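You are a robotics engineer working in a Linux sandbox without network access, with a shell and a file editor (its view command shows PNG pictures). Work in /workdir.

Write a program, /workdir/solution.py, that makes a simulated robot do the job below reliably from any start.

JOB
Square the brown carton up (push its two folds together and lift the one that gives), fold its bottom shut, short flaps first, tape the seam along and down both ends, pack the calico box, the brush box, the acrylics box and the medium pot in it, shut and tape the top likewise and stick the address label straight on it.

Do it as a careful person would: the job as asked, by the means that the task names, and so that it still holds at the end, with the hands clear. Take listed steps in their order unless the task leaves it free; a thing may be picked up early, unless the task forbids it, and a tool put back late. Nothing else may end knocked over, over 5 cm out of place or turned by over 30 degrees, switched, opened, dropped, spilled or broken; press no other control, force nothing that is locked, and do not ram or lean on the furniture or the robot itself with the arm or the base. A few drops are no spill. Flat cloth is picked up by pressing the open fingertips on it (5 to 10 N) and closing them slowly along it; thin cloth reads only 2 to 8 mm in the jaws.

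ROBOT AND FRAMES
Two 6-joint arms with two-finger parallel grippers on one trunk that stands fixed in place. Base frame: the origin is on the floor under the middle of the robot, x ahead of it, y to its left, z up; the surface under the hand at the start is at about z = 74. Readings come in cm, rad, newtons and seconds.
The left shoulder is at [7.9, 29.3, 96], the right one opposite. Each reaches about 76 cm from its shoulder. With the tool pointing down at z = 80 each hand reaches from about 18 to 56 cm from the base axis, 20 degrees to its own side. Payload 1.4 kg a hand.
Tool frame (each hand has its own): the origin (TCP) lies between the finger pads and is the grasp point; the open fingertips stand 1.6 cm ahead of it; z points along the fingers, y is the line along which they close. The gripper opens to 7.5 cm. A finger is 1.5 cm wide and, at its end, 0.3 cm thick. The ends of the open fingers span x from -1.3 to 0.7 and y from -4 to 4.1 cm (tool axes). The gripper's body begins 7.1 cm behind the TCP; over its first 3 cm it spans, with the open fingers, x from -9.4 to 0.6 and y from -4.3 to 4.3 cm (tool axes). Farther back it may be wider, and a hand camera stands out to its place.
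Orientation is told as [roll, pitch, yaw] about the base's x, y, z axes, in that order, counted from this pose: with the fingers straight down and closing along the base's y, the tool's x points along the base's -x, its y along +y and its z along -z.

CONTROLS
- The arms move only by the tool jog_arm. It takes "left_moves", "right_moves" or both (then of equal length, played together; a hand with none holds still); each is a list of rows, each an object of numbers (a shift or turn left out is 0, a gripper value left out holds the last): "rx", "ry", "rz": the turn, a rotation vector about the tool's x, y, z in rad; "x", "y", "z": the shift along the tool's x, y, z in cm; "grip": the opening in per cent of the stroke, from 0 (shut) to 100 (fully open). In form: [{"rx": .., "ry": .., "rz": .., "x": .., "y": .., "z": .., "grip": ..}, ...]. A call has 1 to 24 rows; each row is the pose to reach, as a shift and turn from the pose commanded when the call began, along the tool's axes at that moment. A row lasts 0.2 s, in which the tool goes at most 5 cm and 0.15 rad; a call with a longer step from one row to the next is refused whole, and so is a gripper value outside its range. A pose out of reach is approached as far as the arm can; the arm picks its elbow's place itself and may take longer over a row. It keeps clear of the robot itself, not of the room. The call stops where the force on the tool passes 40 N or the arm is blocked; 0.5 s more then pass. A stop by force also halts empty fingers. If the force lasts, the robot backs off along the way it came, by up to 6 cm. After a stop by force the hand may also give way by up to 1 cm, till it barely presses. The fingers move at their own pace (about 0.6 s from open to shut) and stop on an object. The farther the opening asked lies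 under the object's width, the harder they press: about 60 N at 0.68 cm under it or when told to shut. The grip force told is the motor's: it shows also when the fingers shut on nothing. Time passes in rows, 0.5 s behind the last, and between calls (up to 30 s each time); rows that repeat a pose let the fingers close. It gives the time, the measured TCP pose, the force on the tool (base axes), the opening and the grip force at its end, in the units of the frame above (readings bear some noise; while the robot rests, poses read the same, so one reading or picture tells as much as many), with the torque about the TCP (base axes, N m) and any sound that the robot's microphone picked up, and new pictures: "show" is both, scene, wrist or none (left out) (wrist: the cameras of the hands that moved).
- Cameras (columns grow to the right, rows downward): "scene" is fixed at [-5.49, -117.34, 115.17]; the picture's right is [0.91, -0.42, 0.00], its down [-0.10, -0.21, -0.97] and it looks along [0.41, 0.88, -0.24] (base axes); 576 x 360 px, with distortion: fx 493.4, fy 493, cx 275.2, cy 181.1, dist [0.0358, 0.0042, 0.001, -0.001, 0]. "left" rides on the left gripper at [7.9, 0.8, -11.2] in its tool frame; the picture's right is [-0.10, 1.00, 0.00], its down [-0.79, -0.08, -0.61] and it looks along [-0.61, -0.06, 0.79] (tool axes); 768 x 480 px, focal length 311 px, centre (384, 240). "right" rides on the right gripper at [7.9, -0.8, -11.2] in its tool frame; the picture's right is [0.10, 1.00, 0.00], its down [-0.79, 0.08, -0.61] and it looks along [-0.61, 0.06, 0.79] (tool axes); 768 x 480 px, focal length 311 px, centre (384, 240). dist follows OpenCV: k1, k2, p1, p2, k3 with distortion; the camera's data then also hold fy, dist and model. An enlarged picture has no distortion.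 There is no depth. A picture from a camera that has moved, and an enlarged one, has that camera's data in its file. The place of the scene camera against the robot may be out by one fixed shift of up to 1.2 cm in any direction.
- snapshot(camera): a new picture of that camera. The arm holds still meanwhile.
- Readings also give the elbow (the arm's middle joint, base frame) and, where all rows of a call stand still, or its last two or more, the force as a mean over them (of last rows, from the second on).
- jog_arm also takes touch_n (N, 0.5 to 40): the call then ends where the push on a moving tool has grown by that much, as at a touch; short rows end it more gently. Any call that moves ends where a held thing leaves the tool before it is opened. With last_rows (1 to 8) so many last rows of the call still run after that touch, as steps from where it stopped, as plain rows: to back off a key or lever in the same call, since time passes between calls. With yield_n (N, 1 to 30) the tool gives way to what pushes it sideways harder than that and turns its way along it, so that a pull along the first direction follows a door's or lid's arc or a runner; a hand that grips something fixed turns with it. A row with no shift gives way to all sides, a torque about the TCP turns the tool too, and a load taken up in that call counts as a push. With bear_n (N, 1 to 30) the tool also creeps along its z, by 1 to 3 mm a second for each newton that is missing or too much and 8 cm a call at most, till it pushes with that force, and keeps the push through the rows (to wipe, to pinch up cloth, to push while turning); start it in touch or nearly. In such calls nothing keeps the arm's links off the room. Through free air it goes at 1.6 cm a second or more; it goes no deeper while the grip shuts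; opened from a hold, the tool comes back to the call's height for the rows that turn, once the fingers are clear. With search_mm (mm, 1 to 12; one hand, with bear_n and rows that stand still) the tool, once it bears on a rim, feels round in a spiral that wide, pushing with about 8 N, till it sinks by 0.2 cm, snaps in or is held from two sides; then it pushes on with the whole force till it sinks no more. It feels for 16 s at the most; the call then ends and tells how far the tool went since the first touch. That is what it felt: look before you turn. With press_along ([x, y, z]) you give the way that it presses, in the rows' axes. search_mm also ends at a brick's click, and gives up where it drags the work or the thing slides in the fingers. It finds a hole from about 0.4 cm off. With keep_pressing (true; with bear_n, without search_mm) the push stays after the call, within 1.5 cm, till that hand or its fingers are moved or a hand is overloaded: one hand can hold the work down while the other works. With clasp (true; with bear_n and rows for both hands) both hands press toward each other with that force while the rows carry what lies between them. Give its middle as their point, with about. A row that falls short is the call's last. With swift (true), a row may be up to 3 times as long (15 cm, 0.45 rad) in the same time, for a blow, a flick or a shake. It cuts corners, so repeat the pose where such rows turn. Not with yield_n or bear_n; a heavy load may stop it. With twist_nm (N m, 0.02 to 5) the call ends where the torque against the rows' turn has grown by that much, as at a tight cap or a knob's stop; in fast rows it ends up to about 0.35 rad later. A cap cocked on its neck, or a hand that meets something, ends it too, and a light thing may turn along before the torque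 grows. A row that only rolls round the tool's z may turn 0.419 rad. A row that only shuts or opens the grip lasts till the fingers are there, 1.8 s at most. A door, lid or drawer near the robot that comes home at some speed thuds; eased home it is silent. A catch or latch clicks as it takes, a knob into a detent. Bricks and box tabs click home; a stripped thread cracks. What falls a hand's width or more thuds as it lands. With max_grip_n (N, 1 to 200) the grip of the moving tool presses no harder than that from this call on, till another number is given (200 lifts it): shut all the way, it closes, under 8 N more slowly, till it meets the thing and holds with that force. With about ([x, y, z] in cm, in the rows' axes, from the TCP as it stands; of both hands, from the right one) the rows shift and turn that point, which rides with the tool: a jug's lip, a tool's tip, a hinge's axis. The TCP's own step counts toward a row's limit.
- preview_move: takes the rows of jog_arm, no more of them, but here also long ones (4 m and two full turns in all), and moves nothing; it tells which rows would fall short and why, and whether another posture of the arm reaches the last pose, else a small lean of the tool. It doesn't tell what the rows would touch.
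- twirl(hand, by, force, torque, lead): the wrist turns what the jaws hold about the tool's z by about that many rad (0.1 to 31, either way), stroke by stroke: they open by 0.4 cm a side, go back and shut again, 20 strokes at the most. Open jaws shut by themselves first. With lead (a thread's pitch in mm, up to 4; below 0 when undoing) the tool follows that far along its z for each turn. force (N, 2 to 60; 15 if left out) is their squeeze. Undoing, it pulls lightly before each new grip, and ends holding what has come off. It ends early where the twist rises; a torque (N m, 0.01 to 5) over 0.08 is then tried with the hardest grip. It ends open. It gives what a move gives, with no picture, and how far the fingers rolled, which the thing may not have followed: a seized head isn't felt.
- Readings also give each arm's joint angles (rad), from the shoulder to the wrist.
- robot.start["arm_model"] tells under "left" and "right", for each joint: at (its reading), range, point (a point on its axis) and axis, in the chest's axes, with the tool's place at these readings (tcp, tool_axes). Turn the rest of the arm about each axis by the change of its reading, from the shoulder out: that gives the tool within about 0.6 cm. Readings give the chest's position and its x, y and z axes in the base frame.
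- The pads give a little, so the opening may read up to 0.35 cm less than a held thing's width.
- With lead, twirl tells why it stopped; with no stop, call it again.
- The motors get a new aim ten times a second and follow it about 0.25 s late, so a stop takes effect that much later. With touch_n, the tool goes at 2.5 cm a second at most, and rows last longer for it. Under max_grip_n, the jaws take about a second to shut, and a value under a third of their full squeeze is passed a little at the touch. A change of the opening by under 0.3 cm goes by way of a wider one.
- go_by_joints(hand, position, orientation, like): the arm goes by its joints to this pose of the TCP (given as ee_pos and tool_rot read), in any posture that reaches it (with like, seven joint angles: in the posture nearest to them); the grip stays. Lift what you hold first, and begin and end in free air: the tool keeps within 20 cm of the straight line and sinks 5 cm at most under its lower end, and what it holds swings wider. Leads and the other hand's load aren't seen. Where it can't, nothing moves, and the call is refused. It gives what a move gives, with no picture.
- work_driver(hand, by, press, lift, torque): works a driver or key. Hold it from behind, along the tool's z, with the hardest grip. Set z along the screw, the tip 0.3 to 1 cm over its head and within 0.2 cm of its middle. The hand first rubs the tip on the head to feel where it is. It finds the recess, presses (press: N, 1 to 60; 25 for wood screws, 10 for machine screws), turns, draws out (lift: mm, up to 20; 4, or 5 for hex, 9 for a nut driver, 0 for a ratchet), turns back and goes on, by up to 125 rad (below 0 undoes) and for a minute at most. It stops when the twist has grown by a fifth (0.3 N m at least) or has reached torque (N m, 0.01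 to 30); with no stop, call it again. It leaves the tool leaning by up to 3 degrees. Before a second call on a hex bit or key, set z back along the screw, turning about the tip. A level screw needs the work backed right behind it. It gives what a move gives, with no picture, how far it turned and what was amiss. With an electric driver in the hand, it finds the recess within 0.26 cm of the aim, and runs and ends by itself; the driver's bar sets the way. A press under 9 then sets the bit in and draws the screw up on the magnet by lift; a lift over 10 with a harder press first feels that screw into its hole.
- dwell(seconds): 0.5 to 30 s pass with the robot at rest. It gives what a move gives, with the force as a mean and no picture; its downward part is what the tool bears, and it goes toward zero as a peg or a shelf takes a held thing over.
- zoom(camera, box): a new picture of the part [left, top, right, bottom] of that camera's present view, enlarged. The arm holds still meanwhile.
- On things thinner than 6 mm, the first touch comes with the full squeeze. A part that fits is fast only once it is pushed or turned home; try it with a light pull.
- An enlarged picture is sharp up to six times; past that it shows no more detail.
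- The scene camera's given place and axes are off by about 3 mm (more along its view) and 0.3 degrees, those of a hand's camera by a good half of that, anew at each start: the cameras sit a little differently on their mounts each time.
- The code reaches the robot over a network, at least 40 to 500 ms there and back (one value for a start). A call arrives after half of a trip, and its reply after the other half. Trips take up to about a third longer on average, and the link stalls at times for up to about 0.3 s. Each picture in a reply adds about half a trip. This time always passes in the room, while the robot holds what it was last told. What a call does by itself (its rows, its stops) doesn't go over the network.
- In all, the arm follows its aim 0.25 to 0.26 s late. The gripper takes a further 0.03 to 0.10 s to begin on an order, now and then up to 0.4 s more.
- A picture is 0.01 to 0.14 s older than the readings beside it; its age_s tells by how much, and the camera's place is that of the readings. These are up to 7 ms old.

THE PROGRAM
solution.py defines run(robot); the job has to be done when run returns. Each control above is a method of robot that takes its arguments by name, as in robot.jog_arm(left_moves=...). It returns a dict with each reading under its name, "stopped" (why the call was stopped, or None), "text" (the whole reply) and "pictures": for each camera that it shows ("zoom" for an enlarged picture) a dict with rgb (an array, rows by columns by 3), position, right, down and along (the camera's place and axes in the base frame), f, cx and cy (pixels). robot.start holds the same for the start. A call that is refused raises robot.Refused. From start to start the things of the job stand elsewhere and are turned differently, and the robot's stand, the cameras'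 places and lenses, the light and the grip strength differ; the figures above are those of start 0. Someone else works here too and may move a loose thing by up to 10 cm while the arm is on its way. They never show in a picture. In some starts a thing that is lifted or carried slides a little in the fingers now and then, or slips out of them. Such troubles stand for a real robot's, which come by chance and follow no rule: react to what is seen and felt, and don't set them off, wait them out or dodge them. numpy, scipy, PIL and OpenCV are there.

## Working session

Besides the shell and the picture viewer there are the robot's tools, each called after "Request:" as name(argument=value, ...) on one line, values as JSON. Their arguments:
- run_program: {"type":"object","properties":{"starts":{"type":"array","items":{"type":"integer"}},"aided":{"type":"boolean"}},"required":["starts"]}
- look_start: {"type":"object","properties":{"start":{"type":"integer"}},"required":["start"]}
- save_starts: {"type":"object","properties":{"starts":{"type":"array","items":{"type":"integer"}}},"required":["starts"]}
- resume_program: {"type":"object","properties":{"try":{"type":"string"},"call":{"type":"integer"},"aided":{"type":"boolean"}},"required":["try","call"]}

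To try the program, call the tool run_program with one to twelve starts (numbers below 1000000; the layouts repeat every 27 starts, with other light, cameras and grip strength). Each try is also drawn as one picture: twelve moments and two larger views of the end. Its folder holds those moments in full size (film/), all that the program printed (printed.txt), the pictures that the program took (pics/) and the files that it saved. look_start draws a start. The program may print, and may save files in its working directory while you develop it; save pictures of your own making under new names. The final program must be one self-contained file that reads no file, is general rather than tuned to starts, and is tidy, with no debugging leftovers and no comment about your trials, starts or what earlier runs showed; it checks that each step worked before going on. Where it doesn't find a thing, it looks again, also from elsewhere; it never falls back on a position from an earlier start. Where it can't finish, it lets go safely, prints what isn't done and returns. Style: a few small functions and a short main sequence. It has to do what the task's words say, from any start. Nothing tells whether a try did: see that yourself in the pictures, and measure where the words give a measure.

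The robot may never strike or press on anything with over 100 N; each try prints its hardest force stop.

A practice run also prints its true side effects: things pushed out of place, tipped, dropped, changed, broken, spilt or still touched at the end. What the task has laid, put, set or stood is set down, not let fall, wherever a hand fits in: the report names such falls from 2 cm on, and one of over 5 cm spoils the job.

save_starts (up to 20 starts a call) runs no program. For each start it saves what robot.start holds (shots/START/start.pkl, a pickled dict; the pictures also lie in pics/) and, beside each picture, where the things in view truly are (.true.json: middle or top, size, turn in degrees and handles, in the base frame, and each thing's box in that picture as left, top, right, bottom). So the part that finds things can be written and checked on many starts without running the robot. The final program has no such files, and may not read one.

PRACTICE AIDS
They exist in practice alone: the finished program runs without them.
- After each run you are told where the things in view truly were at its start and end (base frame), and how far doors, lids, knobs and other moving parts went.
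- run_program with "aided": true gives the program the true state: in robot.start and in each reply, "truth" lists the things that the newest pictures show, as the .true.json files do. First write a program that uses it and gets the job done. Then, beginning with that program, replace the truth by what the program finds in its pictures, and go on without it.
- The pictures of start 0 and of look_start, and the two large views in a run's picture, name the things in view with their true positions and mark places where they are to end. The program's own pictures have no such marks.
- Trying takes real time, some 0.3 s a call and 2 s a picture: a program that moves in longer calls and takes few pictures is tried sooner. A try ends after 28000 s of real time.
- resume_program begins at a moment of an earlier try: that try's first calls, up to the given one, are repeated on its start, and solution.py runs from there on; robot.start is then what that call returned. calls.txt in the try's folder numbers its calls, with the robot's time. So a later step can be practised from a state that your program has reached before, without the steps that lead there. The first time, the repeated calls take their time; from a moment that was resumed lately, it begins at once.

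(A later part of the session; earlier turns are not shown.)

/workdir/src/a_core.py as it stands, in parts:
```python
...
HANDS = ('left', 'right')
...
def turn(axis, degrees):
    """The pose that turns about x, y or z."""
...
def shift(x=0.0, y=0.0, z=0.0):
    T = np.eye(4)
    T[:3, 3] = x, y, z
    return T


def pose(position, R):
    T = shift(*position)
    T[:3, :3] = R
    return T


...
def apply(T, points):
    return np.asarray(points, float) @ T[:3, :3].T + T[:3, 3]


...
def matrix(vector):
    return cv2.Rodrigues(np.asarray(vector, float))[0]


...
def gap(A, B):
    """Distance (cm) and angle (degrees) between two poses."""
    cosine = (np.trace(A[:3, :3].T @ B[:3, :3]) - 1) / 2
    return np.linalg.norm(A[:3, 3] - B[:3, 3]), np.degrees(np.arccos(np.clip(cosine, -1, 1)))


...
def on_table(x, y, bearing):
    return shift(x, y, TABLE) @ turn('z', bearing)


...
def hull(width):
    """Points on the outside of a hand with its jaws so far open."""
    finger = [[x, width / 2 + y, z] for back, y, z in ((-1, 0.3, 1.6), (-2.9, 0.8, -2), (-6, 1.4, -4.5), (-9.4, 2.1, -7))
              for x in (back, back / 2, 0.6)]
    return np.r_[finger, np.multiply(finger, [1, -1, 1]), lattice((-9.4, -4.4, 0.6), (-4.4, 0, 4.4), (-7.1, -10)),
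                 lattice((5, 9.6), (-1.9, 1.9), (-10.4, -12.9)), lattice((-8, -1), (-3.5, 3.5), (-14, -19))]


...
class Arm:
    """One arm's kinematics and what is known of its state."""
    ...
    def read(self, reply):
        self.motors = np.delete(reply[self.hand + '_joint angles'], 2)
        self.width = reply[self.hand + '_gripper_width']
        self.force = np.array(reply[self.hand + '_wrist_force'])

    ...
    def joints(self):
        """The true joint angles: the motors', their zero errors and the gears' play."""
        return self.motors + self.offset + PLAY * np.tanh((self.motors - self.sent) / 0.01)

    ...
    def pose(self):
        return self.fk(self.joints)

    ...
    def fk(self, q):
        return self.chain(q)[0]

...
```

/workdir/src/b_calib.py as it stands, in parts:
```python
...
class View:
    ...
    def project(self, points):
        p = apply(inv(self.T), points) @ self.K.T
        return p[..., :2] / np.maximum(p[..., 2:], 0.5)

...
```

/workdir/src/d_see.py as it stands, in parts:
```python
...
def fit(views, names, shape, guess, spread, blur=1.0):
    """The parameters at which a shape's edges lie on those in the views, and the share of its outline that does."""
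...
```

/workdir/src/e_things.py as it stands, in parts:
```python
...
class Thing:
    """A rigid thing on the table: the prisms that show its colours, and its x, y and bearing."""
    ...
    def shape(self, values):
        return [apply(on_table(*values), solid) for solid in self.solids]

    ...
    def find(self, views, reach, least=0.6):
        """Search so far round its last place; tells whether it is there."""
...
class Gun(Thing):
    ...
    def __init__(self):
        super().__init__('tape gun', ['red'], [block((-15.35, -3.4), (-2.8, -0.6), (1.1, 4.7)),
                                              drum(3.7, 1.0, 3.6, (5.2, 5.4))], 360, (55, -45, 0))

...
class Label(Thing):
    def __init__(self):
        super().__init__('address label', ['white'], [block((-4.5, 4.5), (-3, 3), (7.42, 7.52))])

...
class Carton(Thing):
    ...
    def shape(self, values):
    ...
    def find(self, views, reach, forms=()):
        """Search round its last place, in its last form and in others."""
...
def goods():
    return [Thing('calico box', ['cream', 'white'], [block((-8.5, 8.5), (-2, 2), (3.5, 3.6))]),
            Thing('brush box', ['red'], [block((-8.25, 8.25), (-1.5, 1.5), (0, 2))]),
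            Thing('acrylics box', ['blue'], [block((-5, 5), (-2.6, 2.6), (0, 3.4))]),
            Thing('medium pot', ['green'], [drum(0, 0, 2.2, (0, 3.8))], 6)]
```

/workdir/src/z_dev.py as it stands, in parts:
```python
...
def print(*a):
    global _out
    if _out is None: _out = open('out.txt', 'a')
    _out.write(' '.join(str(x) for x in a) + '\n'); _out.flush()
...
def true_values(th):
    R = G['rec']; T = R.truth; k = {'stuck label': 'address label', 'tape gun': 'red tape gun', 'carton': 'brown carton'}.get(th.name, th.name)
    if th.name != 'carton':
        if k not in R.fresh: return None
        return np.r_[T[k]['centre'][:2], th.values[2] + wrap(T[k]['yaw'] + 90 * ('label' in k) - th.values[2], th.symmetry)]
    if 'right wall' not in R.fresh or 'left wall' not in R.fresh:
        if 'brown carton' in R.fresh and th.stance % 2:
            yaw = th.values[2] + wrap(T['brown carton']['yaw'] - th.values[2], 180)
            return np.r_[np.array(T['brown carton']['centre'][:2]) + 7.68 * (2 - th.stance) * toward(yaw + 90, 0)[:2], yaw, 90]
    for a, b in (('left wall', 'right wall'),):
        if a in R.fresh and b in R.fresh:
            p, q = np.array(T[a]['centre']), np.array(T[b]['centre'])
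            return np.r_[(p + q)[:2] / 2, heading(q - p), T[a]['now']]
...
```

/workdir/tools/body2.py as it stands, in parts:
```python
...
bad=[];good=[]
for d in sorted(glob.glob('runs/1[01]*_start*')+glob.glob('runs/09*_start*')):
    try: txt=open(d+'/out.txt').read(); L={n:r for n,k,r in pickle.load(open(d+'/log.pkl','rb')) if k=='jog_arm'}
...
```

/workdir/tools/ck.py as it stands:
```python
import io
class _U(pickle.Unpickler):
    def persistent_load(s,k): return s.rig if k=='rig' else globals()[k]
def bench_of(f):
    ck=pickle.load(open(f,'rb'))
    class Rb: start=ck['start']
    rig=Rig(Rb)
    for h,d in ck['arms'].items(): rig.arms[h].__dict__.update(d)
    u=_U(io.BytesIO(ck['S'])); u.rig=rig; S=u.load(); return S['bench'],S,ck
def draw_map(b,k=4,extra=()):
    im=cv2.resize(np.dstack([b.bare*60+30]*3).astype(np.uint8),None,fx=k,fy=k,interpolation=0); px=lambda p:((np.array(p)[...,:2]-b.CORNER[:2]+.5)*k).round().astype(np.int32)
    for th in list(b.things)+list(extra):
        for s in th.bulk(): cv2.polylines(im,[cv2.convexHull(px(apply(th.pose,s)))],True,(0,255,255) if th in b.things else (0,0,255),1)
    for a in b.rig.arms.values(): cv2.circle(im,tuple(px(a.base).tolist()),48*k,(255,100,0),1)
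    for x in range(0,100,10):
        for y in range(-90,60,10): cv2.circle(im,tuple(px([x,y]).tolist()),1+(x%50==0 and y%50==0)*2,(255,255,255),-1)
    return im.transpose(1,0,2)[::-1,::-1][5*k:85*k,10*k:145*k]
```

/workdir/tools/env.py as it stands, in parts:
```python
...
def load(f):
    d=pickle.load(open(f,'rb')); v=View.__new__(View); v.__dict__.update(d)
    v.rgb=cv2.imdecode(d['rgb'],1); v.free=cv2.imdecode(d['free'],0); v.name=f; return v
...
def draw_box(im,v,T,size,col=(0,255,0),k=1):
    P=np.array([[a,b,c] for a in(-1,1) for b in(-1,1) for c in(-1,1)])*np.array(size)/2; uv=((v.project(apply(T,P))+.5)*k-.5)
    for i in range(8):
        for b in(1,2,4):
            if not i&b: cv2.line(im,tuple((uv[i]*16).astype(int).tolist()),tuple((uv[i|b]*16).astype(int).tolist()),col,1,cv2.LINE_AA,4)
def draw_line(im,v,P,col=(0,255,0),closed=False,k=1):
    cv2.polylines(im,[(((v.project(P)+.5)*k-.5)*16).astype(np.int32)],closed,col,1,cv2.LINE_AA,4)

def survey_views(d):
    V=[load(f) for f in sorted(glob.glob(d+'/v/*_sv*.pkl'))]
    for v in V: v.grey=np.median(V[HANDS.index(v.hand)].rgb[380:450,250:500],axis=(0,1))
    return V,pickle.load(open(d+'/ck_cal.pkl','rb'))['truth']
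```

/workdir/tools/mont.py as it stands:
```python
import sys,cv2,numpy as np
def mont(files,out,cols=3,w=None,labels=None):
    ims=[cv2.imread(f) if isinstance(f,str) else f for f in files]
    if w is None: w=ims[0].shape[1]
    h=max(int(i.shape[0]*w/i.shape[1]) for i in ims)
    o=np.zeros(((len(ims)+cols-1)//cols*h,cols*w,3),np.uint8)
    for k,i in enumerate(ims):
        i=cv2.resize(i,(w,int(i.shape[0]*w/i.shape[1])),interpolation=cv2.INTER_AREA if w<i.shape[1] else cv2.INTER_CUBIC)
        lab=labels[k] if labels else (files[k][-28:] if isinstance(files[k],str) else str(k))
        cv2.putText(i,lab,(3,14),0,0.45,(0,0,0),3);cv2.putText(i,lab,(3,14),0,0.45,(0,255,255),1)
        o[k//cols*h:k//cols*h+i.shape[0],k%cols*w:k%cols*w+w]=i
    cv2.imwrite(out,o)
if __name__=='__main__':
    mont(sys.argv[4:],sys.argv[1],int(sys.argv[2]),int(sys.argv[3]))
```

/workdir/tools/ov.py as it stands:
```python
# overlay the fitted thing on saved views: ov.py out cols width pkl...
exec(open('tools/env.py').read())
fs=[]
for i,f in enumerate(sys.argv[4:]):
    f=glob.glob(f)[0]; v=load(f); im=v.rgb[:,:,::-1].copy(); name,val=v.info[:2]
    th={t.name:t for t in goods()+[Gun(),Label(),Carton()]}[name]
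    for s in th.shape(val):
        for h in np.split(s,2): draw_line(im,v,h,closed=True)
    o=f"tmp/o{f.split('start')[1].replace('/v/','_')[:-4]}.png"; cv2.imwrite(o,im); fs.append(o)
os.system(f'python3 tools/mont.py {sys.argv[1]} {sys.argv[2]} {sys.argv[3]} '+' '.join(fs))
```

```bash
cd /workdir && sed -n 1,32p runs/110_start63/out.txt | cut -c1-170; grep -n -A12 "^\[22[0-9]\] find calico" runs/110_start68/out.txt | cut -c1-190 | head -30; cat tools/benches.py
```

```text
== checkpoint cal at call 21, 36 s, real 69
[23] find calico  s0.94 45.6,1.1,9.7  err 0,-.3,-1.3 
[25] find calico  s0.71 48.6,-2.3,9.3  err 3.0,-3.7,-1.7 
Mishap: the calico box is no longer where it was.
   at [25] make_room>set_aside>carry>take
[33] find carton  s0.71 54.8,-26.5,-81.0,5.0  err -.2,-.4,-.1,3.0 
[35] find calico  s0.94 45.7,1.8,11.2  err .1,.4,.2 
[37] find calico  s0.92 44.9,1.5,11.3  err -.7,.1,.3 
[41] find calico  s0.80 45.7,1.7,11.6  err .1,.3,.6 
[49] find calico  s0.94 36.6,13.8,24.8  err .1,-.5,-1.2 
== checkpoint room at call 49, 116 s, real 156
[51] find carton  s0.95 55.1,-25.9,-79.9,4.2  err .1,.2,.9,2.2 
   [54] !! stopped in row 11 (left hand): blocked (hand on something outside)
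[57] find carton  s0.94 47.3,-21.5,-80.6,3.4  err -.2,.1,.5,1.4 
[61] 45 l d.5,-.5,-.2 F5,1,-11 r d-.9,0,1.0 F-8,1,-8 | C-2.9,.4 y-1 W49
[65] find carton  s0.95 47.1,-19.7,-81.1,34.9  err -.3,.2,.3,1.5 
   [68] !! left hand out of reach: row 9 (row 9: meet the robot's body; short by 0.5 cm and 0.017 rad)
   [70] !! left hand out of reach: row 2 (row 2: meet the robot's body; short by 1.8 cm and 0.052 rad)
   [72] !! left hand out of reach: row 2 (row 2: meet the robot's body; short by 1.7 cm and 0.052 rad)
   [75] !! left hand out of reach: row 2 (row 2: meet the robot's body; short by 1.7 cm and 0.052 rad)
   [78] !! left hand out of reach: row 2 (row 2: meet the robot's body; short by 0.9 cm and 0.035 rad)
   [81] !! left hand out of reach: row 2 (row 2: meet the robot's body; short by 1.3 cm and 0.035 rad)
   [84] !! left hand out of reach: row 2 (row 2: meet the robot's body; short by 1.3 cm and 0.035 rad)
   [87] !! left hand out of reach: row 2 (row 2: meet the robot's body; short by 1.2 cm and 0.035 rad)
   [90] !! left hand out of reach: row 2 (row 2: meet the robot's body; short by 1.6 cm and 0.052 rad)
   [93] !! left hand out of reach: row 2 (row 2: meet the robot's body; short by 1.5 cm and 0.035 rad)
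   [96] !! left hand out of reach: row 2 (row 2: meet the robot's body; short by 1.0 cm and 0.035 rad)
   [99] !! left hand out of reach: row 2 (row 2: meet the robot's body; short by 1.2 cm and 0.035 rad)
Mishap: out of reach, approached as far as the arm can: row 2 (row 2: the arm would meet the robot's body; short by 1.2 cm and 0.035 rad).
   at [101] square_up>set_walls>visit>travel>swing
[110] find carton  s0.71 48.1,-21.0,-85.4,38.4  err -.2,-.7,-.3,6.2 
[112] find carton  s0.94 48.3,-20.2,-84.9,33.9  err .0,.1,.2,1.7 
100:[227] find calico  s0.94 23.4,9.6,97.9  err -.2,.2,-1.1 
101:[229] find calico  s0.94 23.3,9.5,97.8  err -.3,.1,-1.2 
102-style cal .0,.0,.0,.0 [23.3  9.5 97.8]
103-[232] find calico  s0.93 23.3,10.2,97.9  err -.3,.8,-1.1 
104-   [233] !! right hand out of reach: row 1 (row 1: meet the robot's body; short by 0.4 cm and 0.0 rad)
105-   [235] !! right hand out of reach: row 1 (row 1: meet the robot's body; short by 1.7 cm and 0.017 rad)
106-   [237] !! right hand out of reach: row 1 (row 1: meet the robot's body; short by 1.9 cm and 0.017 rad)
107-   [239] !! right hand out of reach: row 1 (row 1: meet the robot's body; short by 1.8 cm and 0.017 rad)
108-[243] find calico  s0.69 24.3,5.2,97.9  err .7,-4.2,-1.1 
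109-Mishap: the calico box is no longer where it was.
110-   at [243] pack_goods>pack>take
111-[252] find carton  s0.90 44.1,-16.4,-40.4,90.5 4,2,3,4 err -.7,-.3,-.4,.5 90 F -0 1 0 1
112-[254] find medium  s0.84 39.5,26.9,0.5  err 0,-.1,-.5 
113-[256] find acryli  s0.90 30.9,19.9,63.9  err 0,.1,-.1 
# benches for all surveyed layouts (cached values)
exec(open('/workdir/tools/env.py').read()); exec(open('/workdir/tools/ck.py').read())
def bench_for(s):
    global survey
    d=sorted(glob.glob(f'/workdir/runs/*_start{s}/v/*_sv15.pkl'))[-1].split('/v/')[0]; ck=pickle.load(open(d+'/ck_cal.pkl','rb'))
    class Rb: start=ck['start']
    rig=Rig(Rb)
    for h,e in ck['arms'].items(): rig.arms[h].__dict__.update(e)
    c=f'/workdir/tmp/bench{s}.pkl'
    if not os.path.exists(c):
        survey=lambda rig:survey_views(d)[0]; b=Bench(rig); pickle.dump(([t.values for t in b.things],b.bare),open(c,'wb'))
    V,bare=pickle.load(open(c,'rb')); b=Bench.__new__(Bench); b.rig,b.carton,b.gun,b.label,b.goods=rig,Carton(),Gun(),Label(),goods(); b.things=[b.carton,b.gun,b.label]+b.goods; b.bare=bare
    for t,v in zip(b.things,V): t.values=v
    b.truth=ck['truth']; return b
ALL=sorted({int(f.split('_start')[1].split('/')[0]) for f in glob.glob('/workdir/runs/*/v/*_sv15.pkl')})
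```

```bash
cd /workdir && python3 tools/ov.py tmp/o.png 2 640 runs/110_start63/v/025_fcal.pkl runs/110_start63/v/037_fcal.pkl; python3 - <<'E'
import pickle,numpy as np
L=pickle.load(open('/workdir/runs/110_start63/log.pkl','rb'))
for n,k,r in L[22:27]: print(n,k,r.get('time'),r.get('stopped'),r.get('right_joint angles'),r.get('right_ee_pos'))
E
```

```text
23 snapshot None None None None
24 jog_arm 57.5 None [-0.443, -0.36, 0.0, 1.857, 1.201, 1.585, -0.058] [26.61, -40.3, 104.87]
25 snapshot None None None None
26 zoom None None None None
27 jog_arm 61.4 None [-0.447, -0.342, 0.0, 1.698, 1.365, 1.583, -0.054] [25.3, -39.71, 108.27]
```

View /workdir/tmp/o.png

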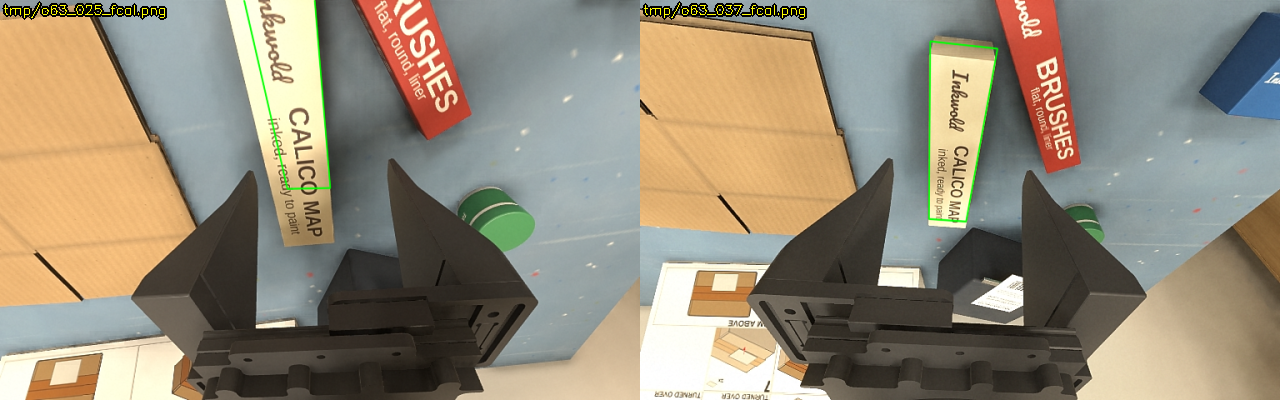

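```bash
cd /workdir && cat > tmp/a.py <<'E'
exec(open('tools/env.py').read())
v=load('runs/110_start63/v/025_fcal.pkl'); print(v.hand,v.joints[v.hand],v.T[:3,3])
im=v.rgb[:,:,::-1].copy()
for th in goods():
    if th.name in v.truth:
        t=v.truth[th.name]; th.values=np.r_[t['centre'][:2],t['yaw']]; print(th.name,th.values)
        s=th.shape(th.values)[0]; draw_line(im,v,s[len(s)//2:],closed=True)
        print(fit([v],th.colours+['card']*('cream' in th.colours),th.shape,th.values,np.array([1,1,6]),1.2))
cv2.imwrite('tmp/o.png',im)
v=load('runs/110_start63/v/023_fcal.pkl'); print(v.truth['calico box'])
E
python3 tmp/a.py
```

```text
left [0.57 1.11 0.61 1.3  1.56 0.74] [41.39  0.4  95.63]
calico box [45.6  1.4 11. ]
(array([45.74,  0.78,  0.14]), np.float64(0.18867924528301888))
brush box [38.  6. 41.]
(array([38.,  6., 41.]), np.float64(0.0))
acrylics box [ 32.2  22.7 101. ]
(array([ 32.2,  22.7, 101. ]), 0.0)
medium pot [51.5 18.  67. ]
(array([51.5, 18. , 67. ]), np.float64(0.0))
{'name': 'calico box', 'centre': [45.6, 1.4, 75.8], 'size': [17.0, 4.0, 3.6], 'yaw': 11.0, 'tilt': 0, 'foot_top_z': [74.0, 77.6]}
```

View /workdir/tmp/o.png

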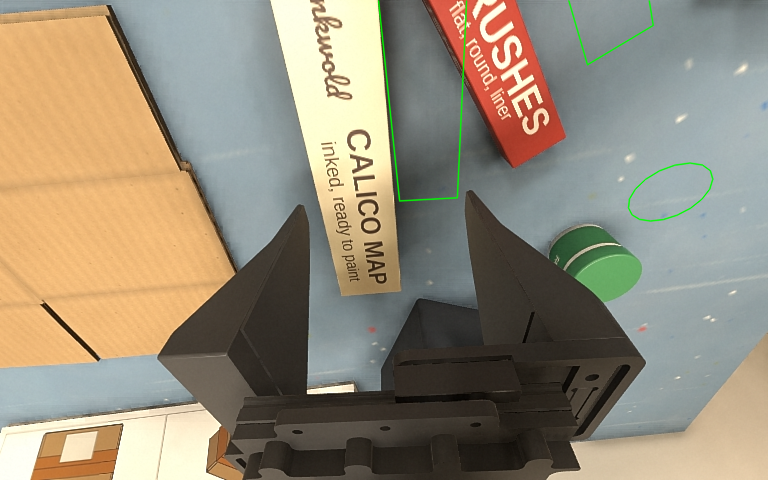

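```bash
cd /workdir && ls runs/110_start63/pics | sed -n 1,8p; python3 - <<'E'
import pickle,numpy as np
L=pickle.load(open('/workdir/runs/110_start63/log.pkl','rb'))
for n,k,r in L[21:28]: print(n,k,r.get('time'),r.get('stopped'),r.get('left_joint angles'),r.get('left_ee_pos'),r.get('left_wrist_force'), [a for a in r if k=='snapshot'])
E
sed -n 22,27p runs/110_start63/calls.txt | cut -c1-200; cat runs/110_start63/pics/025*.json | head -c 700
```

```text
000_left.json
000_left.png
000_right.json
000_right.png
000_scene.json
000_scene.png
002_left.json
002_left.png
22 jog_arm 53.5 None [0.67, 0.456, 0.0, 1.23, 1.173, 1.585, 0.134] [38.03, 4.15, 98.54] [-2.5, 1.7, -1.5] []
23 snapshot None None None None None ['stopped', 'taken', 'truth']
24 jog_arm 57.5 None [0.572, 1.11, 0.0, 0.602, 1.173, 1.578, 0.737] [49.6, -1.47, 86.12] [-4.6, 4.2, -2.0] []
25 snapshot None None None None None ['stopped', 'taken', 'truth']
26 zoom None None None None None []
27 jog_arm 61.4 None [0.571, 0.99, 0.0, 0.661, 1.161, 1.583, 0.73] [49.68, -1.27, 90.66] [1.5, -1.2, 0.7] []
28 jog_arm 66.2 None [-0.302, -0.515, 0.0, 1.84, 1.056, 1.593, -0.033] [29.43, 37.85, 110.35] [1.2, -0.4, 0.6] []
22 53.5 s jog_arm
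23 53.8 s snapshot
24 57.5 s jog_arm
25 57.8 s snapshot
26 58.3 s zoom
27 61.4 s jog_arm
{"position": [36.0, 9.61, 114.4], "right": [0.7926, -0.5512, 0.2607], "down": [-0.6064, -0.757, 0.2434], "along": [0.0633, -0.3509, -0.9342], "f": 310.8, "cx": 384.0, "cy": 240.0, "age_s": 0.04}
```

```bash
cd /workdir && cat > tmp/a.py <<'E'
exec(open('tools/env.py').read())
for d in sorted(glob.glob('runs/110_start*')):
    ck=pickle.load(open(d+'/ck_cal.pkl','rb')); L=pickle.load(open(d+'/log.pkl','rb'))
    A={h:Arm(h,ck['start']) for h in HANDS}
    P=[f for f in sorted(glob.glob(d+'/pics/*.json')) if '/000_' not in f]
    S=[]; last=None
    for n,k,r in L:
        if 'left_ee_pos' in r: last=r
        if k in('snapshot','zoom'): S.append((n,last))
    o=[];G_=[]
    for f in P:
        h=f.split('_')[-1][:-5]
        if h not in HANDS: continue
        p=json.load(open(f)); T=pose(p['position'],np.array([p['right'],p['down'],p['along']]).T)
        g=min((gap(A[h].fk(np.delete(r[h+'_joint angles'],2))@A[h].camera,T)[0],n) for n,r in S)
        G_.append(g[0])
        if g[0]>.25: o.append(f'{g[1]}{h[0]}:{g[0]:.1f}')
    print(d[5:],len(P),len(S),np.median(G_).round(2),o,np.degrees(ck['arms']['left']['offset']).round(1),np.degrees(ck['arms']['right']['offset']).round(1))
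E
python3 tmp/a.py
```

```text
110_start10 140 140 0.08 ['207r:0.3', '327r:0.3'] [-0.1  0.5  0.1  2.1 -1.7 -2.5] [-0.   0.6 -0.9 -0.9  1.5 -4.4]
110_start24 93 93 0.07 [] [-0.1  0.4  0.4  2.2 -0.5  1.7] [-0.5  0.4 -0.2  0.4 -2.  -1. ]
110_start33 123 123 0.08 [] [-0.1 -0.1  0.5 -1.  -0.9  4.6] [-0.2  0.  -0.2 -0.6  0.7 -0.7]
110_start43 114 114 0.08 [] [-0.7  0.3 -0.2 -1.2 -1.4 -0.7] [ 0.1 -0.  -0.5 -3.   0.7  0.1]
110_start58 51 51 0.09 [] [-0.1  0.6 -0.3  0.5 -1.2  2. ] [ 0.9  0.2 -0.3 -1.9  1.8  3.5]
110_start61 42 42 0.08 [] [ 0.7  0.1  0.1  2.7  1.1 -2.3] [-0.1  0.4 -0.8 -1.  -0.4 -0.1]
110_start63 81 81 0.08 [] [-0.2 -0.1  0.7  7.9 -1.1  1. ] [-0.1 -0.1 -0.3 -0.1 -0.4  2.6]
110_start65 68 68 0.07 [] [1.  0.2 0.1 0.8 2.3 0.4] [ 0.   0.6 -0.9  1.7  1.2 -0.6]
110_start67 122 122 0.08 [] [ 0.8  0.1  0.1 -0.6  3.  -1.3] [ 0.7 -0.1 -0.4  2.1  2.4 -0.5]
110_start68 93 93 0.08 [] [ 0.1  0.6  0.1  0.8 -1.6 -1.2] [-0.4  0.4 -0.2  0.1 -0.7 -0.2]
110_start74 132 132 0.11 ['495r:0.3'] [ 0.3 -0.3  0.2  3.8  1.  -0.9] [-0.8  0.6 -1.  -1.2 -0.7  1.1]
110_start75 51 51 0.09 [] [ 0.3  0.4  0.5  1.6 -0.8 -3. ] [-0.3  0.2  0.1  0.9  0.5 -0.2]
```

```bash
cd /workdir && cat > tmp/a.py <<'E'
exec(open('tools/env.py').read())
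v=load('runs/110_start63/v/025_fcal.pkl')
print({k:(t['centre'],t.get('yaw')) for k,t in v.truth.items() if k in('calico box','brush box','medium pot')})
P=np.r_[apply(on_table(45.6,1.4,11),[[8.5,-2,3.6],[8.5,2,3.6]]),apply(on_table(38,6,41),[[8.25,-1.5,2],[8.25,1.5,2]]),[[51.5,18,77.8]]]
U=np.array([[341,296],[400,291],[516,168],[566,139],[604,269]]); T0=v.T.copy()
def f(p): v.T=T0@pose(p[:3],matrix(p[3:])); return (v.project(P)-U).ravel()
r=least_squares(f,np.zeros(6)); print(r.fun, v.T[:3,3]-T0[:3,3],np.degrees(r.x[3:]),T0[:3,3])
for f in sorted(glob.glob('runs/110_start63/pics/*.json'))[16:21]: print(f,open(f).read()[:60], json.load(open(f)).get('age_s'))
L=pickle.load(open('runs/110_start63/log.pkl','rb')); print(L[24][2]['taken'])
E
python3 tmp/a.py
```

```text
{'brush box': ([38.0, 6.0, 75.0], 41.0), 'calico box': ([45.6, 1.4, 75.8], 11.0), 'medium pot': ([51.5, 18.0, 75.9], 67.0)}
[ 1.63  1.19  1.42 -1.2  -3.96  1.38  3.08 -3.1  -2.16  2.39] [-4.42  1.59 -5.32] [-0.51  5.29  5.59] [41.39  0.4  95.63]
runs/110_start63/pics/026_right.json {"position": [46.88, -47.27, 113.57], "right": [0.8604, -0.3 0.028
runs/110_start63/pics/029_left.json {"position": [29.32, 10.51, 107.02], "right": [0.5894, 0.807 0.032
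runs/110_start63/pics/031_left.json {"position": [39.46, -0.61, 95.34], "right": [-0.051, 0.9877 0.044
runs/110_start63/pics/032_zoom.json {"position": [33.42, -95.75, 119.84], "right": [0.9815, -0.1 0.024
runs/110_start63/pics/039_right.json {"position": [36.81, -27.47, 106.14], "right": [-0.1196, 0.9 0.047
```

```bash
cd /workdir && cat >> tmp/a.py <<'E'
for w in (1,3,10):
    r=least_squares(lambda p:np.r_[f(p),w*p[:3]],np.zeros(6)); f(r.x); print(r.fun[:10], v.T[:3,3]-T0[:3,3],np.degrees(r.x[3:]))
print(v.K, T0, open('runs/110_start63/pics/031_left.json').read())
E
python3 tmp/a.py | tail -11; python3 tools/mont.py tmp/o.png 2 640 runs/110_start63/pics/031_left.png runs/110_start63/pics/032_zoom.png
```

```text
{'brush box': ([38.0, 6.0, 75.0], 41.0), 'calico box': ([45.6, 1.4, 75.8], 11.0), 'medium pot': ([51.5, 18.0, 75.9], 67.0)}
[ 1.63  1.19  1.42 -1.2  -3.96  1.38  3.08 -3.1  -2.16  2.39] [-4.42  1.59 -5.32] [-0.51  5.29  5.59] [41.39  0.4  95.63]
runs/110_start63/pics/026_right.json {"position": [46.88, -47.27, 113.57], "right": [0.8604, -0.3 0.028
runs/110_start63/pics/029_left.json {"position": [29.32, 10.51, 107.02], "right": [0.5894, 0.807 0.032
runs/110_start63/pics/031_left.json {"position": [39.46, -0.61, 95.34], "right": [-0.051, 0.9877 0.044
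runs/110_start63/pics/032_zoom.json {"position": [33.42, -95.75, 119.84], "right": [0.9815, -0.1 0.024
runs/110_start63/pics/039_right.json {"position": [36.81, -27.47, 106.14], "right": [-0.1196, 0.9 0.047
Traceback (most recent call last):
  File "/workdir/tmp/a.py", line 11, in <module>
    r=least_squares(lambda p:np.r_[f(p),w*p[:3]],np.zeros(6)); f(r.x); print(r.fun[:10], v.T[:3,3]-T0[:3,3],np.degrees(r.x[3:]))
  File "/workdir/tmp/a.py", line 11, in <lambda>
    r=least_squares(lambda p:np.r_[f(p),w*p[:3]],np.zeros(6)); f(r.x); print(r.fun[:10], v.T[:3,3]-T0[:3,3],np.degrees(r.x[3:]))
                                   ~^^^
TypeError: 'str' object is not callable
```

View /workdir/tmp/o.png

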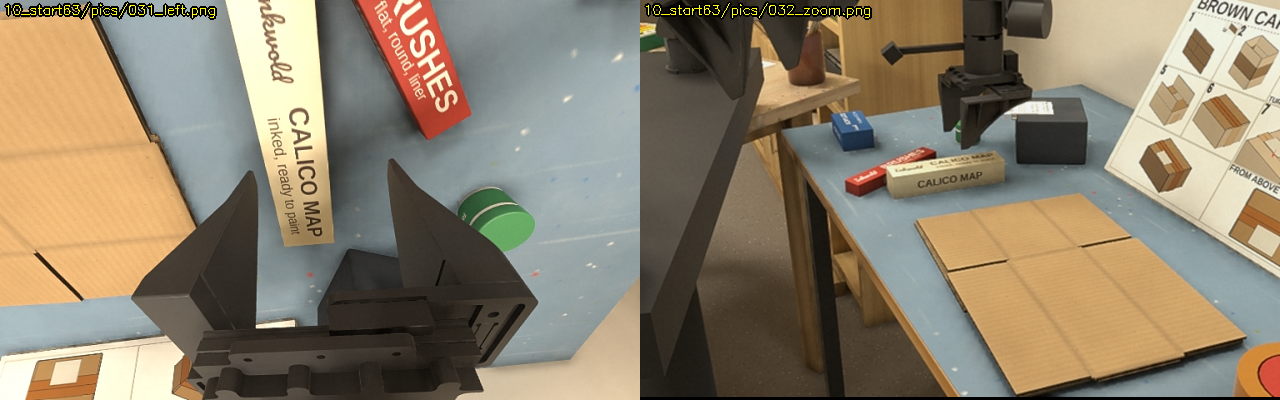

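```bash
cd /workdir && cat > tmp/a.py <<'E'
exec(open('tools/env.py').read())
ims=[]
for f in sorted(glob.glob('runs/110_start63/v/*_mishap_s.pkl'))[:2]:
    v=load(f); im=v.rgb[:,:,::-1].copy()
    for h in HANDS:
        for u in v.project(apply(v.poses[h],hull(v.widths[h]))): cv2.circle(im,tuple(u.astype(int).tolist()),2,(0,255,0),-1)
    t=v.truth['calico box']; draw_box(im,v,shift(*t['centre'])@turn('z',t['yaw']),t['size'],(0,0,255)); ims.append(im[:360,150:750])
cv2.imwrite('tmp/o.png',np.hstack(ims))
ck=pickle.load(open('runs/110_start63/ck_cal.pkl','rb')); print(ck['arms']['left']['drift'],ck['arms']['left']['camera'], Arm('left',ck['start']).camera)
E
python3 tmp/a.py; sed -n 70,170p src/b_calib.py
```

```text
[ 3.64 -0.07 -0.63] [[ -0.1   -0.79  -0.61   7.9 ]
 [  1.    -0.08  -0.06   0.8 ]
 [ -0.    -0.61   0.79 -11.19]
 [  0.     0.     0.     1.  ]] [[ -0.1   -0.79  -0.61   7.9 ]
 [  1.    -0.08  -0.06   0.8 ]
 [ -0.    -0.61   0.79 -11.19]
 [  0.     0.     0.     1.  ]]
                angles=np.array([keys[i].angle for i in keep]))


def match(a, b, K):
    """Index pairs of the features that two pictures share."""
    none = np.zeros((0, 2), int)
    if min(len(a['codes']), len(b['codes'])) < 15:
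        return none
    d = (a['codes'] ** 2).sum(1)[:, None] + (b['codes'] ** 2).sum(1) - 2 * a['codes'] @ b['codes'].T
    d[np.abs(wrap(a['angles'][:, None] - b['angles'])) > 30] = 1e9
    for axis in (0, 1):
        d[np.abs(a['places'][:, axis, None] - b['places'][:, axis]) > 14] = 1e9
    i, j = np.arange(len(d)), d.argmin(1)
    good = (d[i, j] < 0.6 * np.partition(d, 1, axis=1)[:, 1]) & (d[i, j] < 260 ** 2) & (d.argmin(0)[j] == i)
    i, j = i[good], j[good]
    if len(i) < 12:
        return none
    fits = cv2.findEssentialMat(a['pixels'][i], b['pixels'][j], K, cv2.RANSAC, 0.999, 1.0)[1]
    return none if fits is None or np.count_nonzero(fits) < 10 else np.c_[i, j][fits.ravel() > 0]


def tracks(views):
    """Features seen in three pictures or more: rough places, and (picture, feature, pixel) sightings."""
    marks = [landmarks(view) for view in views]
    first = np.cumsum([0] + [len(m['pixels']) for m in marks])
    links = np.concatenate([match(marks[a], marks[b], views[a].K) + first[[a, b]]
                            for a, b in itertools.combinations(range(len(views)), 2)])
    graph = sparse.coo_matrix((np.ones(len(links)), links.T), shape=(first[-1],) * 2)
    label = connected_components(graph, directed=False)[1]
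    owner = np.repeat(np.arange(len(views)), np.diff(first))
    pixels, places = (np.concatenate([m[key] for m in marks]) for key in ('pixels', 'places'))
    groups = [np.flatnonzero(label == k) for k in np.flatnonzero(np.bincount(label) >= 3)]
    groups = [g for g in groups if len(set(owner[g])) == len(g)]
    if len(groups) < 30:
        raise Unfinished('the cameras show too little to calibrate the arms')
    seen = np.concatenate(groups)
    feature = np.repeat(np.arange(len(groups)), [len(g) for g in groups])
    return np.array([places[g].mean(0) for g in groups]), owner[seen], feature, pixels[seen]


def error_prior(views):
    """Inverse covariance of each picture's six joint errors and three shifts.

    One arm's pictures share their zero errors, and these leave the fingertips within millimetres."""
    zero = np.diag(np.r_[np.radians([0.6, 0.5, 0.6, 2.3, 2.3, 2.5]), 0.17, 0.17, 0.2] ** 2)
    scatter = np.diag(np.r_[np.radians([0.17, 0.17, 0.17, 0.3, 0.3, 0.45]), 0.05, 0.05, 0.05] ** 2)
    covariance = np.kron(np.eye(len(views)), scatter)
    for arm in {view.arm for view in views}:
        T, points, axes = arm.chain(np.array([0.1, 0.5, 1.58, 1.08, 1.65, 0.4]))
        tie = np.eye(9)
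        tie[6:, :6] = -np.cross(axes, T[:3, 3] - points).T
        own = [float(view.arm is arm) for view in views]
        covariance += np.kron(np.outer(own, own), tie @ zero @ tie.T)
    return np.linalg.inv(covariance)


def calibrate(views):
    """Bundle adjustment for the arms' zero errors; it also corrects the pictures' places."""
    X, picture, feature, pixels = tracks(views)
    K, prior, errors = views[0].K, error_prior(views), np.zeros((len(views), 9))
    for step in range(30):
        chains = [v.arm.chain(v.motors + e[:6]) for v, e in zip(views, errors)]
        for view, chain, error in zip(views, chains, errors):
            view.T = shift(*error[6:]) @ chain[0] @ view.arm.camera
        T = np.array([v.T for v in views])[picture]
        points, axes = (np.array([c[k] for c in chains])[picture] for k in (1, 2))
        p = np.einsum('nji,nj->ni', T[:, :3, :3], X[feature] - T[:, :3, 3])
        miss = p[:, :2] / p[:, 2:] * K[0, 0] + K[:2, 2] - pixels
        weight = 1.5 / np.sqrt(1 + (miss ** 2).sum(1) / max(0.7, 40 * 0.75 ** step) ** 2)
        lens = np.concatenate([np.broadcast_to(np.eye(2), (len(p), 2, 2)), -p[:, :2, None] / p[:, 2:, None]], 2)
        JX = lens * (K[0, 0] * weight / p[:, 2])[:, None, None] @ T[:, :3, :3].transpose(0, 2, 1)
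        Jq = np.concatenate([-JX @ np.cross(axes, X[feature][:, None] - points).transpose(0, 2, 1), -JX], 2)
        change, moved = schur_step(Jq, JX, miss * weight[:, None], picture, feature, prior, errors)
        errors, X = errors + change, X + np.clip(moved, -4, 4)
    for arm in {view.arm for view in views}:
        mean = np.mean([e for v, e in zip(views, errors) if v.arm is arm], axis=0)
        arm.offset, arm.drift, arm.goal = mean[:6], mean[6:], arm.goal + mean[:6]


def schur_step(Jq, JX, miss, picture, feature, prior, errors):
    """One Gauss-Newton step for the pictures' errors and the features' places."""
    (n, k), m = errors.shape, feature.max() + 1
    U, V, W = np.zeros((n, k, n, k)), np.tile(np.eye(3) * 1e-3, (m, 1, 1)), np.zeros((m, n, k, 3))
    gq, gX = np.zeros((n, k)), np.zeros((m, 3))
    np.add.at(U, (picture, slice(None), picture), Jq.transpose(0, 2, 1) @ Jq)
    np.add.at(V, feature, JX.transpose(0, 2, 1) @ JX)
    np.add.at(W, (feature, picture), Jq.transpose(0, 2, 1) @ JX)
    np.add.at(gq, picture, np.einsum('nij,ni->nj', Jq, miss))
    np.add.at(gX, feature, np.einsum('nij,ni->nj', JX, miss))
    W, V = W.reshape(m, k * n, 3), np.linalg.inv(V)
    WV = W @ V
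    S = U.reshape(k * n, k * n) + prior - np.tensordot(WV, W, ([0, 2], [0, 2]))
    change = -np.linalg.solve(S, gq.ravel() + prior @ errors.ravel() - np.einsum('mij,mj->i', WV, gX))
    return change.reshape(n, k), -np.einsum('mij,mj->mi', V, gX + change @ W)
```

View /workdir/tmp/o.png

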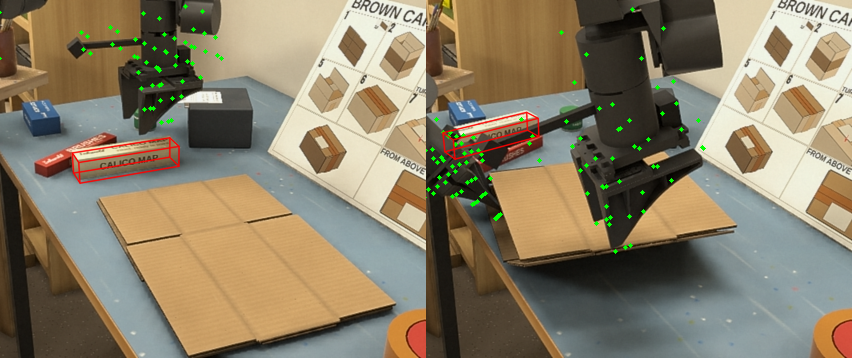

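```bash
cd /workdir && cat > tmp/a.py <<'E'
exec(open('tools/env.py').read())
R=[]
for d in sorted(glob.glob('runs/1[01]*_start*')+glob.glob('runs/09*_start*')):
    if not os.path.exists(d+'/ck_cal.pkl'): continue
    ck=pickle.load(open(d+'/ck_cal.pkl','rb'))
    for f in sorted(glob.glob(d+'/v/*_f[cbamt]*.pkl')):
        if 'fcar' in f: continue
        e=pickle.load(open(f,'rb'))
        if 'info' not in e or not e['info'][3]: continue
        k={'tape gun':'red tape gun'}.get(e['info'][0],e['info'][0])
        if k not in e['truth'] or e['truth'][k]['centre'][2]>82: continue
        h=e['hand']; err=e['info'][1][:2]-e['truth'][k]['centre'][:2]
        R.append((e['joints'][h][2],np.degrees(ck['arms'][h]['offset'][3]),np.linalg.norm(err),f[5:].replace('_start','.').replace('/v/','/')[:-4]+h[0]))
A=np.array([r[:3] for r in R])
for lo,hi in ((0,.7),(.7,.85),(.85,1),(1,1.3),(1.3,4)):
    for a,b in ((-9,-1),(-1,1.5),(1.5,4),(4,10)):
        m=(A[:,0]>lo)&(A[:,0]<=hi)&(A[:,1]>a)&(A[:,1]<=b)
        if m.any(): print(f'J3 {lo}-{hi} off {a}..{b}: n{m.sum()} med {np.median(A[m,2]):.2f} p90 {np.percentile(A[m,2],90):.2f}',end=' | ')
    print()
print([(round(r[0],2),round(r[1],1),round(r[2],1),r[3]) for r in R if r[0]<.75 and r[1]>1.5][:40].__repr__().replace('np.float64',''))
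E
python3 tmp/a.py
```

```text
J3 0-0.7 off -9..-1: n6 med 0.27 p90 0.63 | J3 0-0.7 off -1..1.5: n28 med 0.51 p90 0.80 | J3 0-0.7 off 1.5..4: n10 med 0.26 p90 0.46 | J3 0-0.7 off 4..10: n1 med 4.76 p90 4.76 | 
J3 0.7-0.85 off -9..-1: n39 med 0.52 p90 0.89 | J3 0.7-0.85 off -1..1.5: n89 med 0.35 p90 0.86 | J3 0.7-0.85 off 1.5..4: n23 med 0.48 p90 6.15 | 
J3 0.85-1 off -9..-1: n35 med 0.45 p90 0.97 | J3 0.85-1 off -1..1.5: n70 med 0.36 p90 0.92 | J3 0.85-1 off 1.5..4: n18 med 0.40 p90 0.63 | 
J3 1-1.3 off -9..-1: n33 med 0.42 p90 1.06 | J3 1-1.3 off -1..1.5: n73 med 0.56 p90 1.84 | J3 1-1.3 off 1.5..4: n44 med 0.35 p90 0.75 | J3 1-1.3 off 4..10: n1 med 0.28 p90 0.28 | 
J3 1.3-4 off -9..-1: n78 med 0.36 p90 0.81 | J3 1.3-4 off -1..1.5: n154 med 0.37 p90 0.76 | J3 1.3-4 off 1.5..4: n133 med 0.34 p90 0.59 | J3 1.3-4 off 4..10: n9 med 0.32 p90 0.61 | 
[((0.74), (2.1), (0.1), '092.10/038_fbrul'), ((0.73), (2.0), (0.2), '093.10/038_fbrul'), ((0.64), (2.0), (0.1), '103.10/038_fbrul'), ((0.64), (2.0), (0.5), '108.10/038_fbrul'), ((0.64), (2.1), (0.5), '109.10/038_fbrul'), ((0.68), (2.1), (0.2), '109.10/057_fbrul'), ((0.68), (3.9), (0.2), '109.49/288_ftapr'), ((0.71), (3.9), (0.1), '109.49/381_ftapr'), ((0.74), (3.9), (0.4), '109.49/478_fcalr'), ((0.72), (3.9), (0.2), '109.49/569_ftapr'), ((0.74), (3.9), (0.3), '109.49/713_ftapr'), ((0.67), (2.7), (0.4), '110.61/026_fcall'), ((0.71), (2.7), (0.4), '110.61/044_fcall'), ((0.71), (2.7), (0.6), '110.61/062_fcall'), ((0.71), (2.7), (0.5), '110.61/080_fcall'), ((0.72), (2.7), (0.5), '110.61/098_fcall'), ((0.61), (7.9), (4.8), '110.63/025_fcall'), ((0.64), (1.7), (0.1), '110.65/245_ftapr'), ((0.66), (2.1), (0.2), '110.67/154_ftapr'), ((0.68), (2.1), (0.3), '110.67/574_ftapr'), ((0.68), (3.8), (0.3), '110.74/351_fbrul')]
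```

```bash
cd /workdir && cat > tmp/a.py <<'E'
exec(open('tools/env.py').read())
acc=Thing.accept; S=[]
def a2(s,fits,least=.6): S.append(max(x[1] for x in fits)); return acc(s,fits,0)
Thing.accept=a2
for d in sorted(glob.glob('runs/110_start*')+glob.glob('runs/109_start*')):
    V,T=survey_views(d); t=T['address label']; o=d[5:]; fs=sorted(glob.glob(d+'/v/*_fadd.pkl'))
    for cols in (['white'],['white','cream']):
        l=Label(); l.colours=cols; l.find(V,50); o+=f" | {S[-1]:.2f} e{np.linalg.norm(l.values[:2]-t['centre'][:2]):.1f}"
        for f in fs[:4]:
            l.find([load(f)],12); o+=f" ; {S[-1]:.2f} e{np.linalg.norm(l.values[:2]-t['centre'][:2]):.1f}"
    print(o)
E
python3 tmp/a.py
```

```text
109_start10 | 0.95 e0.6 | 0.95 e0.6
109_start24 | 0.95 e0.2 | 0.94 e0.2
109_start25 | 0.94 e0.2 ; 0.93 e0.2 | 0.90 e0.2 ; 0.91 e0.2
109_start32 | 0.94 e0.3 ; 0.92 e0.1 | 0.94 e0.3 ; 0.92 e0.1
109_start33 | 0.94 e0.4 | 0.93 e0.4
109_start42 | 0.92 e0.5 ; 0.92 e0.2 | 0.92 e0.5 ; 0.92 e0.2
109_start43 | 0.92 e0.1 | 0.92 e0.1
109_start49 | 0.94 e0.3 ; 0.92 e0.3 | 0.93 e0.3 ; 0.92 e0.3
110_start10 | 0.95 e0.6 ; 0.92 e0.3 ; 0.92 e0.3 | 0.95 e0.6 ; 0.92 e0.3 ; 0.92 e0.3
110_start24 | 0.95 e0.3 | 0.95 e0.3
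110_start33 | 0.94 e0.4 ; 0.21 e0.4 ; 0.93 e0.2 ; 0.54 e0.5 ; 0.53 e0.4 | 0.93 e0.4 ; 0.92 e0.4 ; 0.92 e0.2 ; 0.91 e0.5 ; 0.92 e0.4
110_start43 | 0.92 e0.1 ; 0.92 e0.1 | 0.92 e0.1 ; 0.92 e0.1
110_start58 | 0.94 e0.4 | 0.94 e0.4
110_start61 | 0.95 e0.3 | 0.95 e0.3
110_start63 | 0.95 e0.2 | 0.93 e0.2
110_start65 | 0.93 e0.3 | 0.91 e0.3
110_start67 | 0.94 e0.3 ; 0.92 e0.4 | 0.91 e0.3 ; 0.90 e0.4
110_start68 | 0.94 e0.2 | 0.94 e0.2
110_start74 | 0.94 e0.2 ; 0.53 e14.4 ; 0.92 e0.1 ; 0.70 e0.3 ; 0.92 e0.4 | 0.94 e0.2 ; 0.63 e14.4 ; 0.89 e0.1 ; 0.72 e0.3 ; 0.92 e0.4
110_start75 | 0.64 e0.5 | 0.66 e0.5
```

```bash
cd /workdir && cat > tmp/a.py <<'E'
exec(open('tools/env.py').read())
ims=[]
V,T=survey_views('runs/110_start74'); l=Label(); l.colours=['white','cream']; l.find(V,50); v=load(sorted(glob.glob('runs/110_start74/v/*_fadd.pkl'))[0]); im=v.rgb[:,:,::-1].copy()
draw_line(im,v,l.shape(l.values)[0][4:],(0,0,255),True); l.find([v],12); draw_line(im,v,l.shape(l.values)[0][4:],closed=True); ims.append(im)
V,T=survey_views('runs/110_start75'); l=Label(); l.find(V,50)
for v in (V[-4],V[-2]):
    im=v.rgb[:,:,::-1].copy(); draw_line(im,v,l.shape(l.values)[0][4:],closed=True); ims.append(im)
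cv2.imwrite('tmp/o.png',cv2.resize(np.hstack(ims),None,fx=.62,fy=.62,interpolation=cv2.INTER_AREA))
E
python3 tmp/a.py
```

```text
(no output)
```

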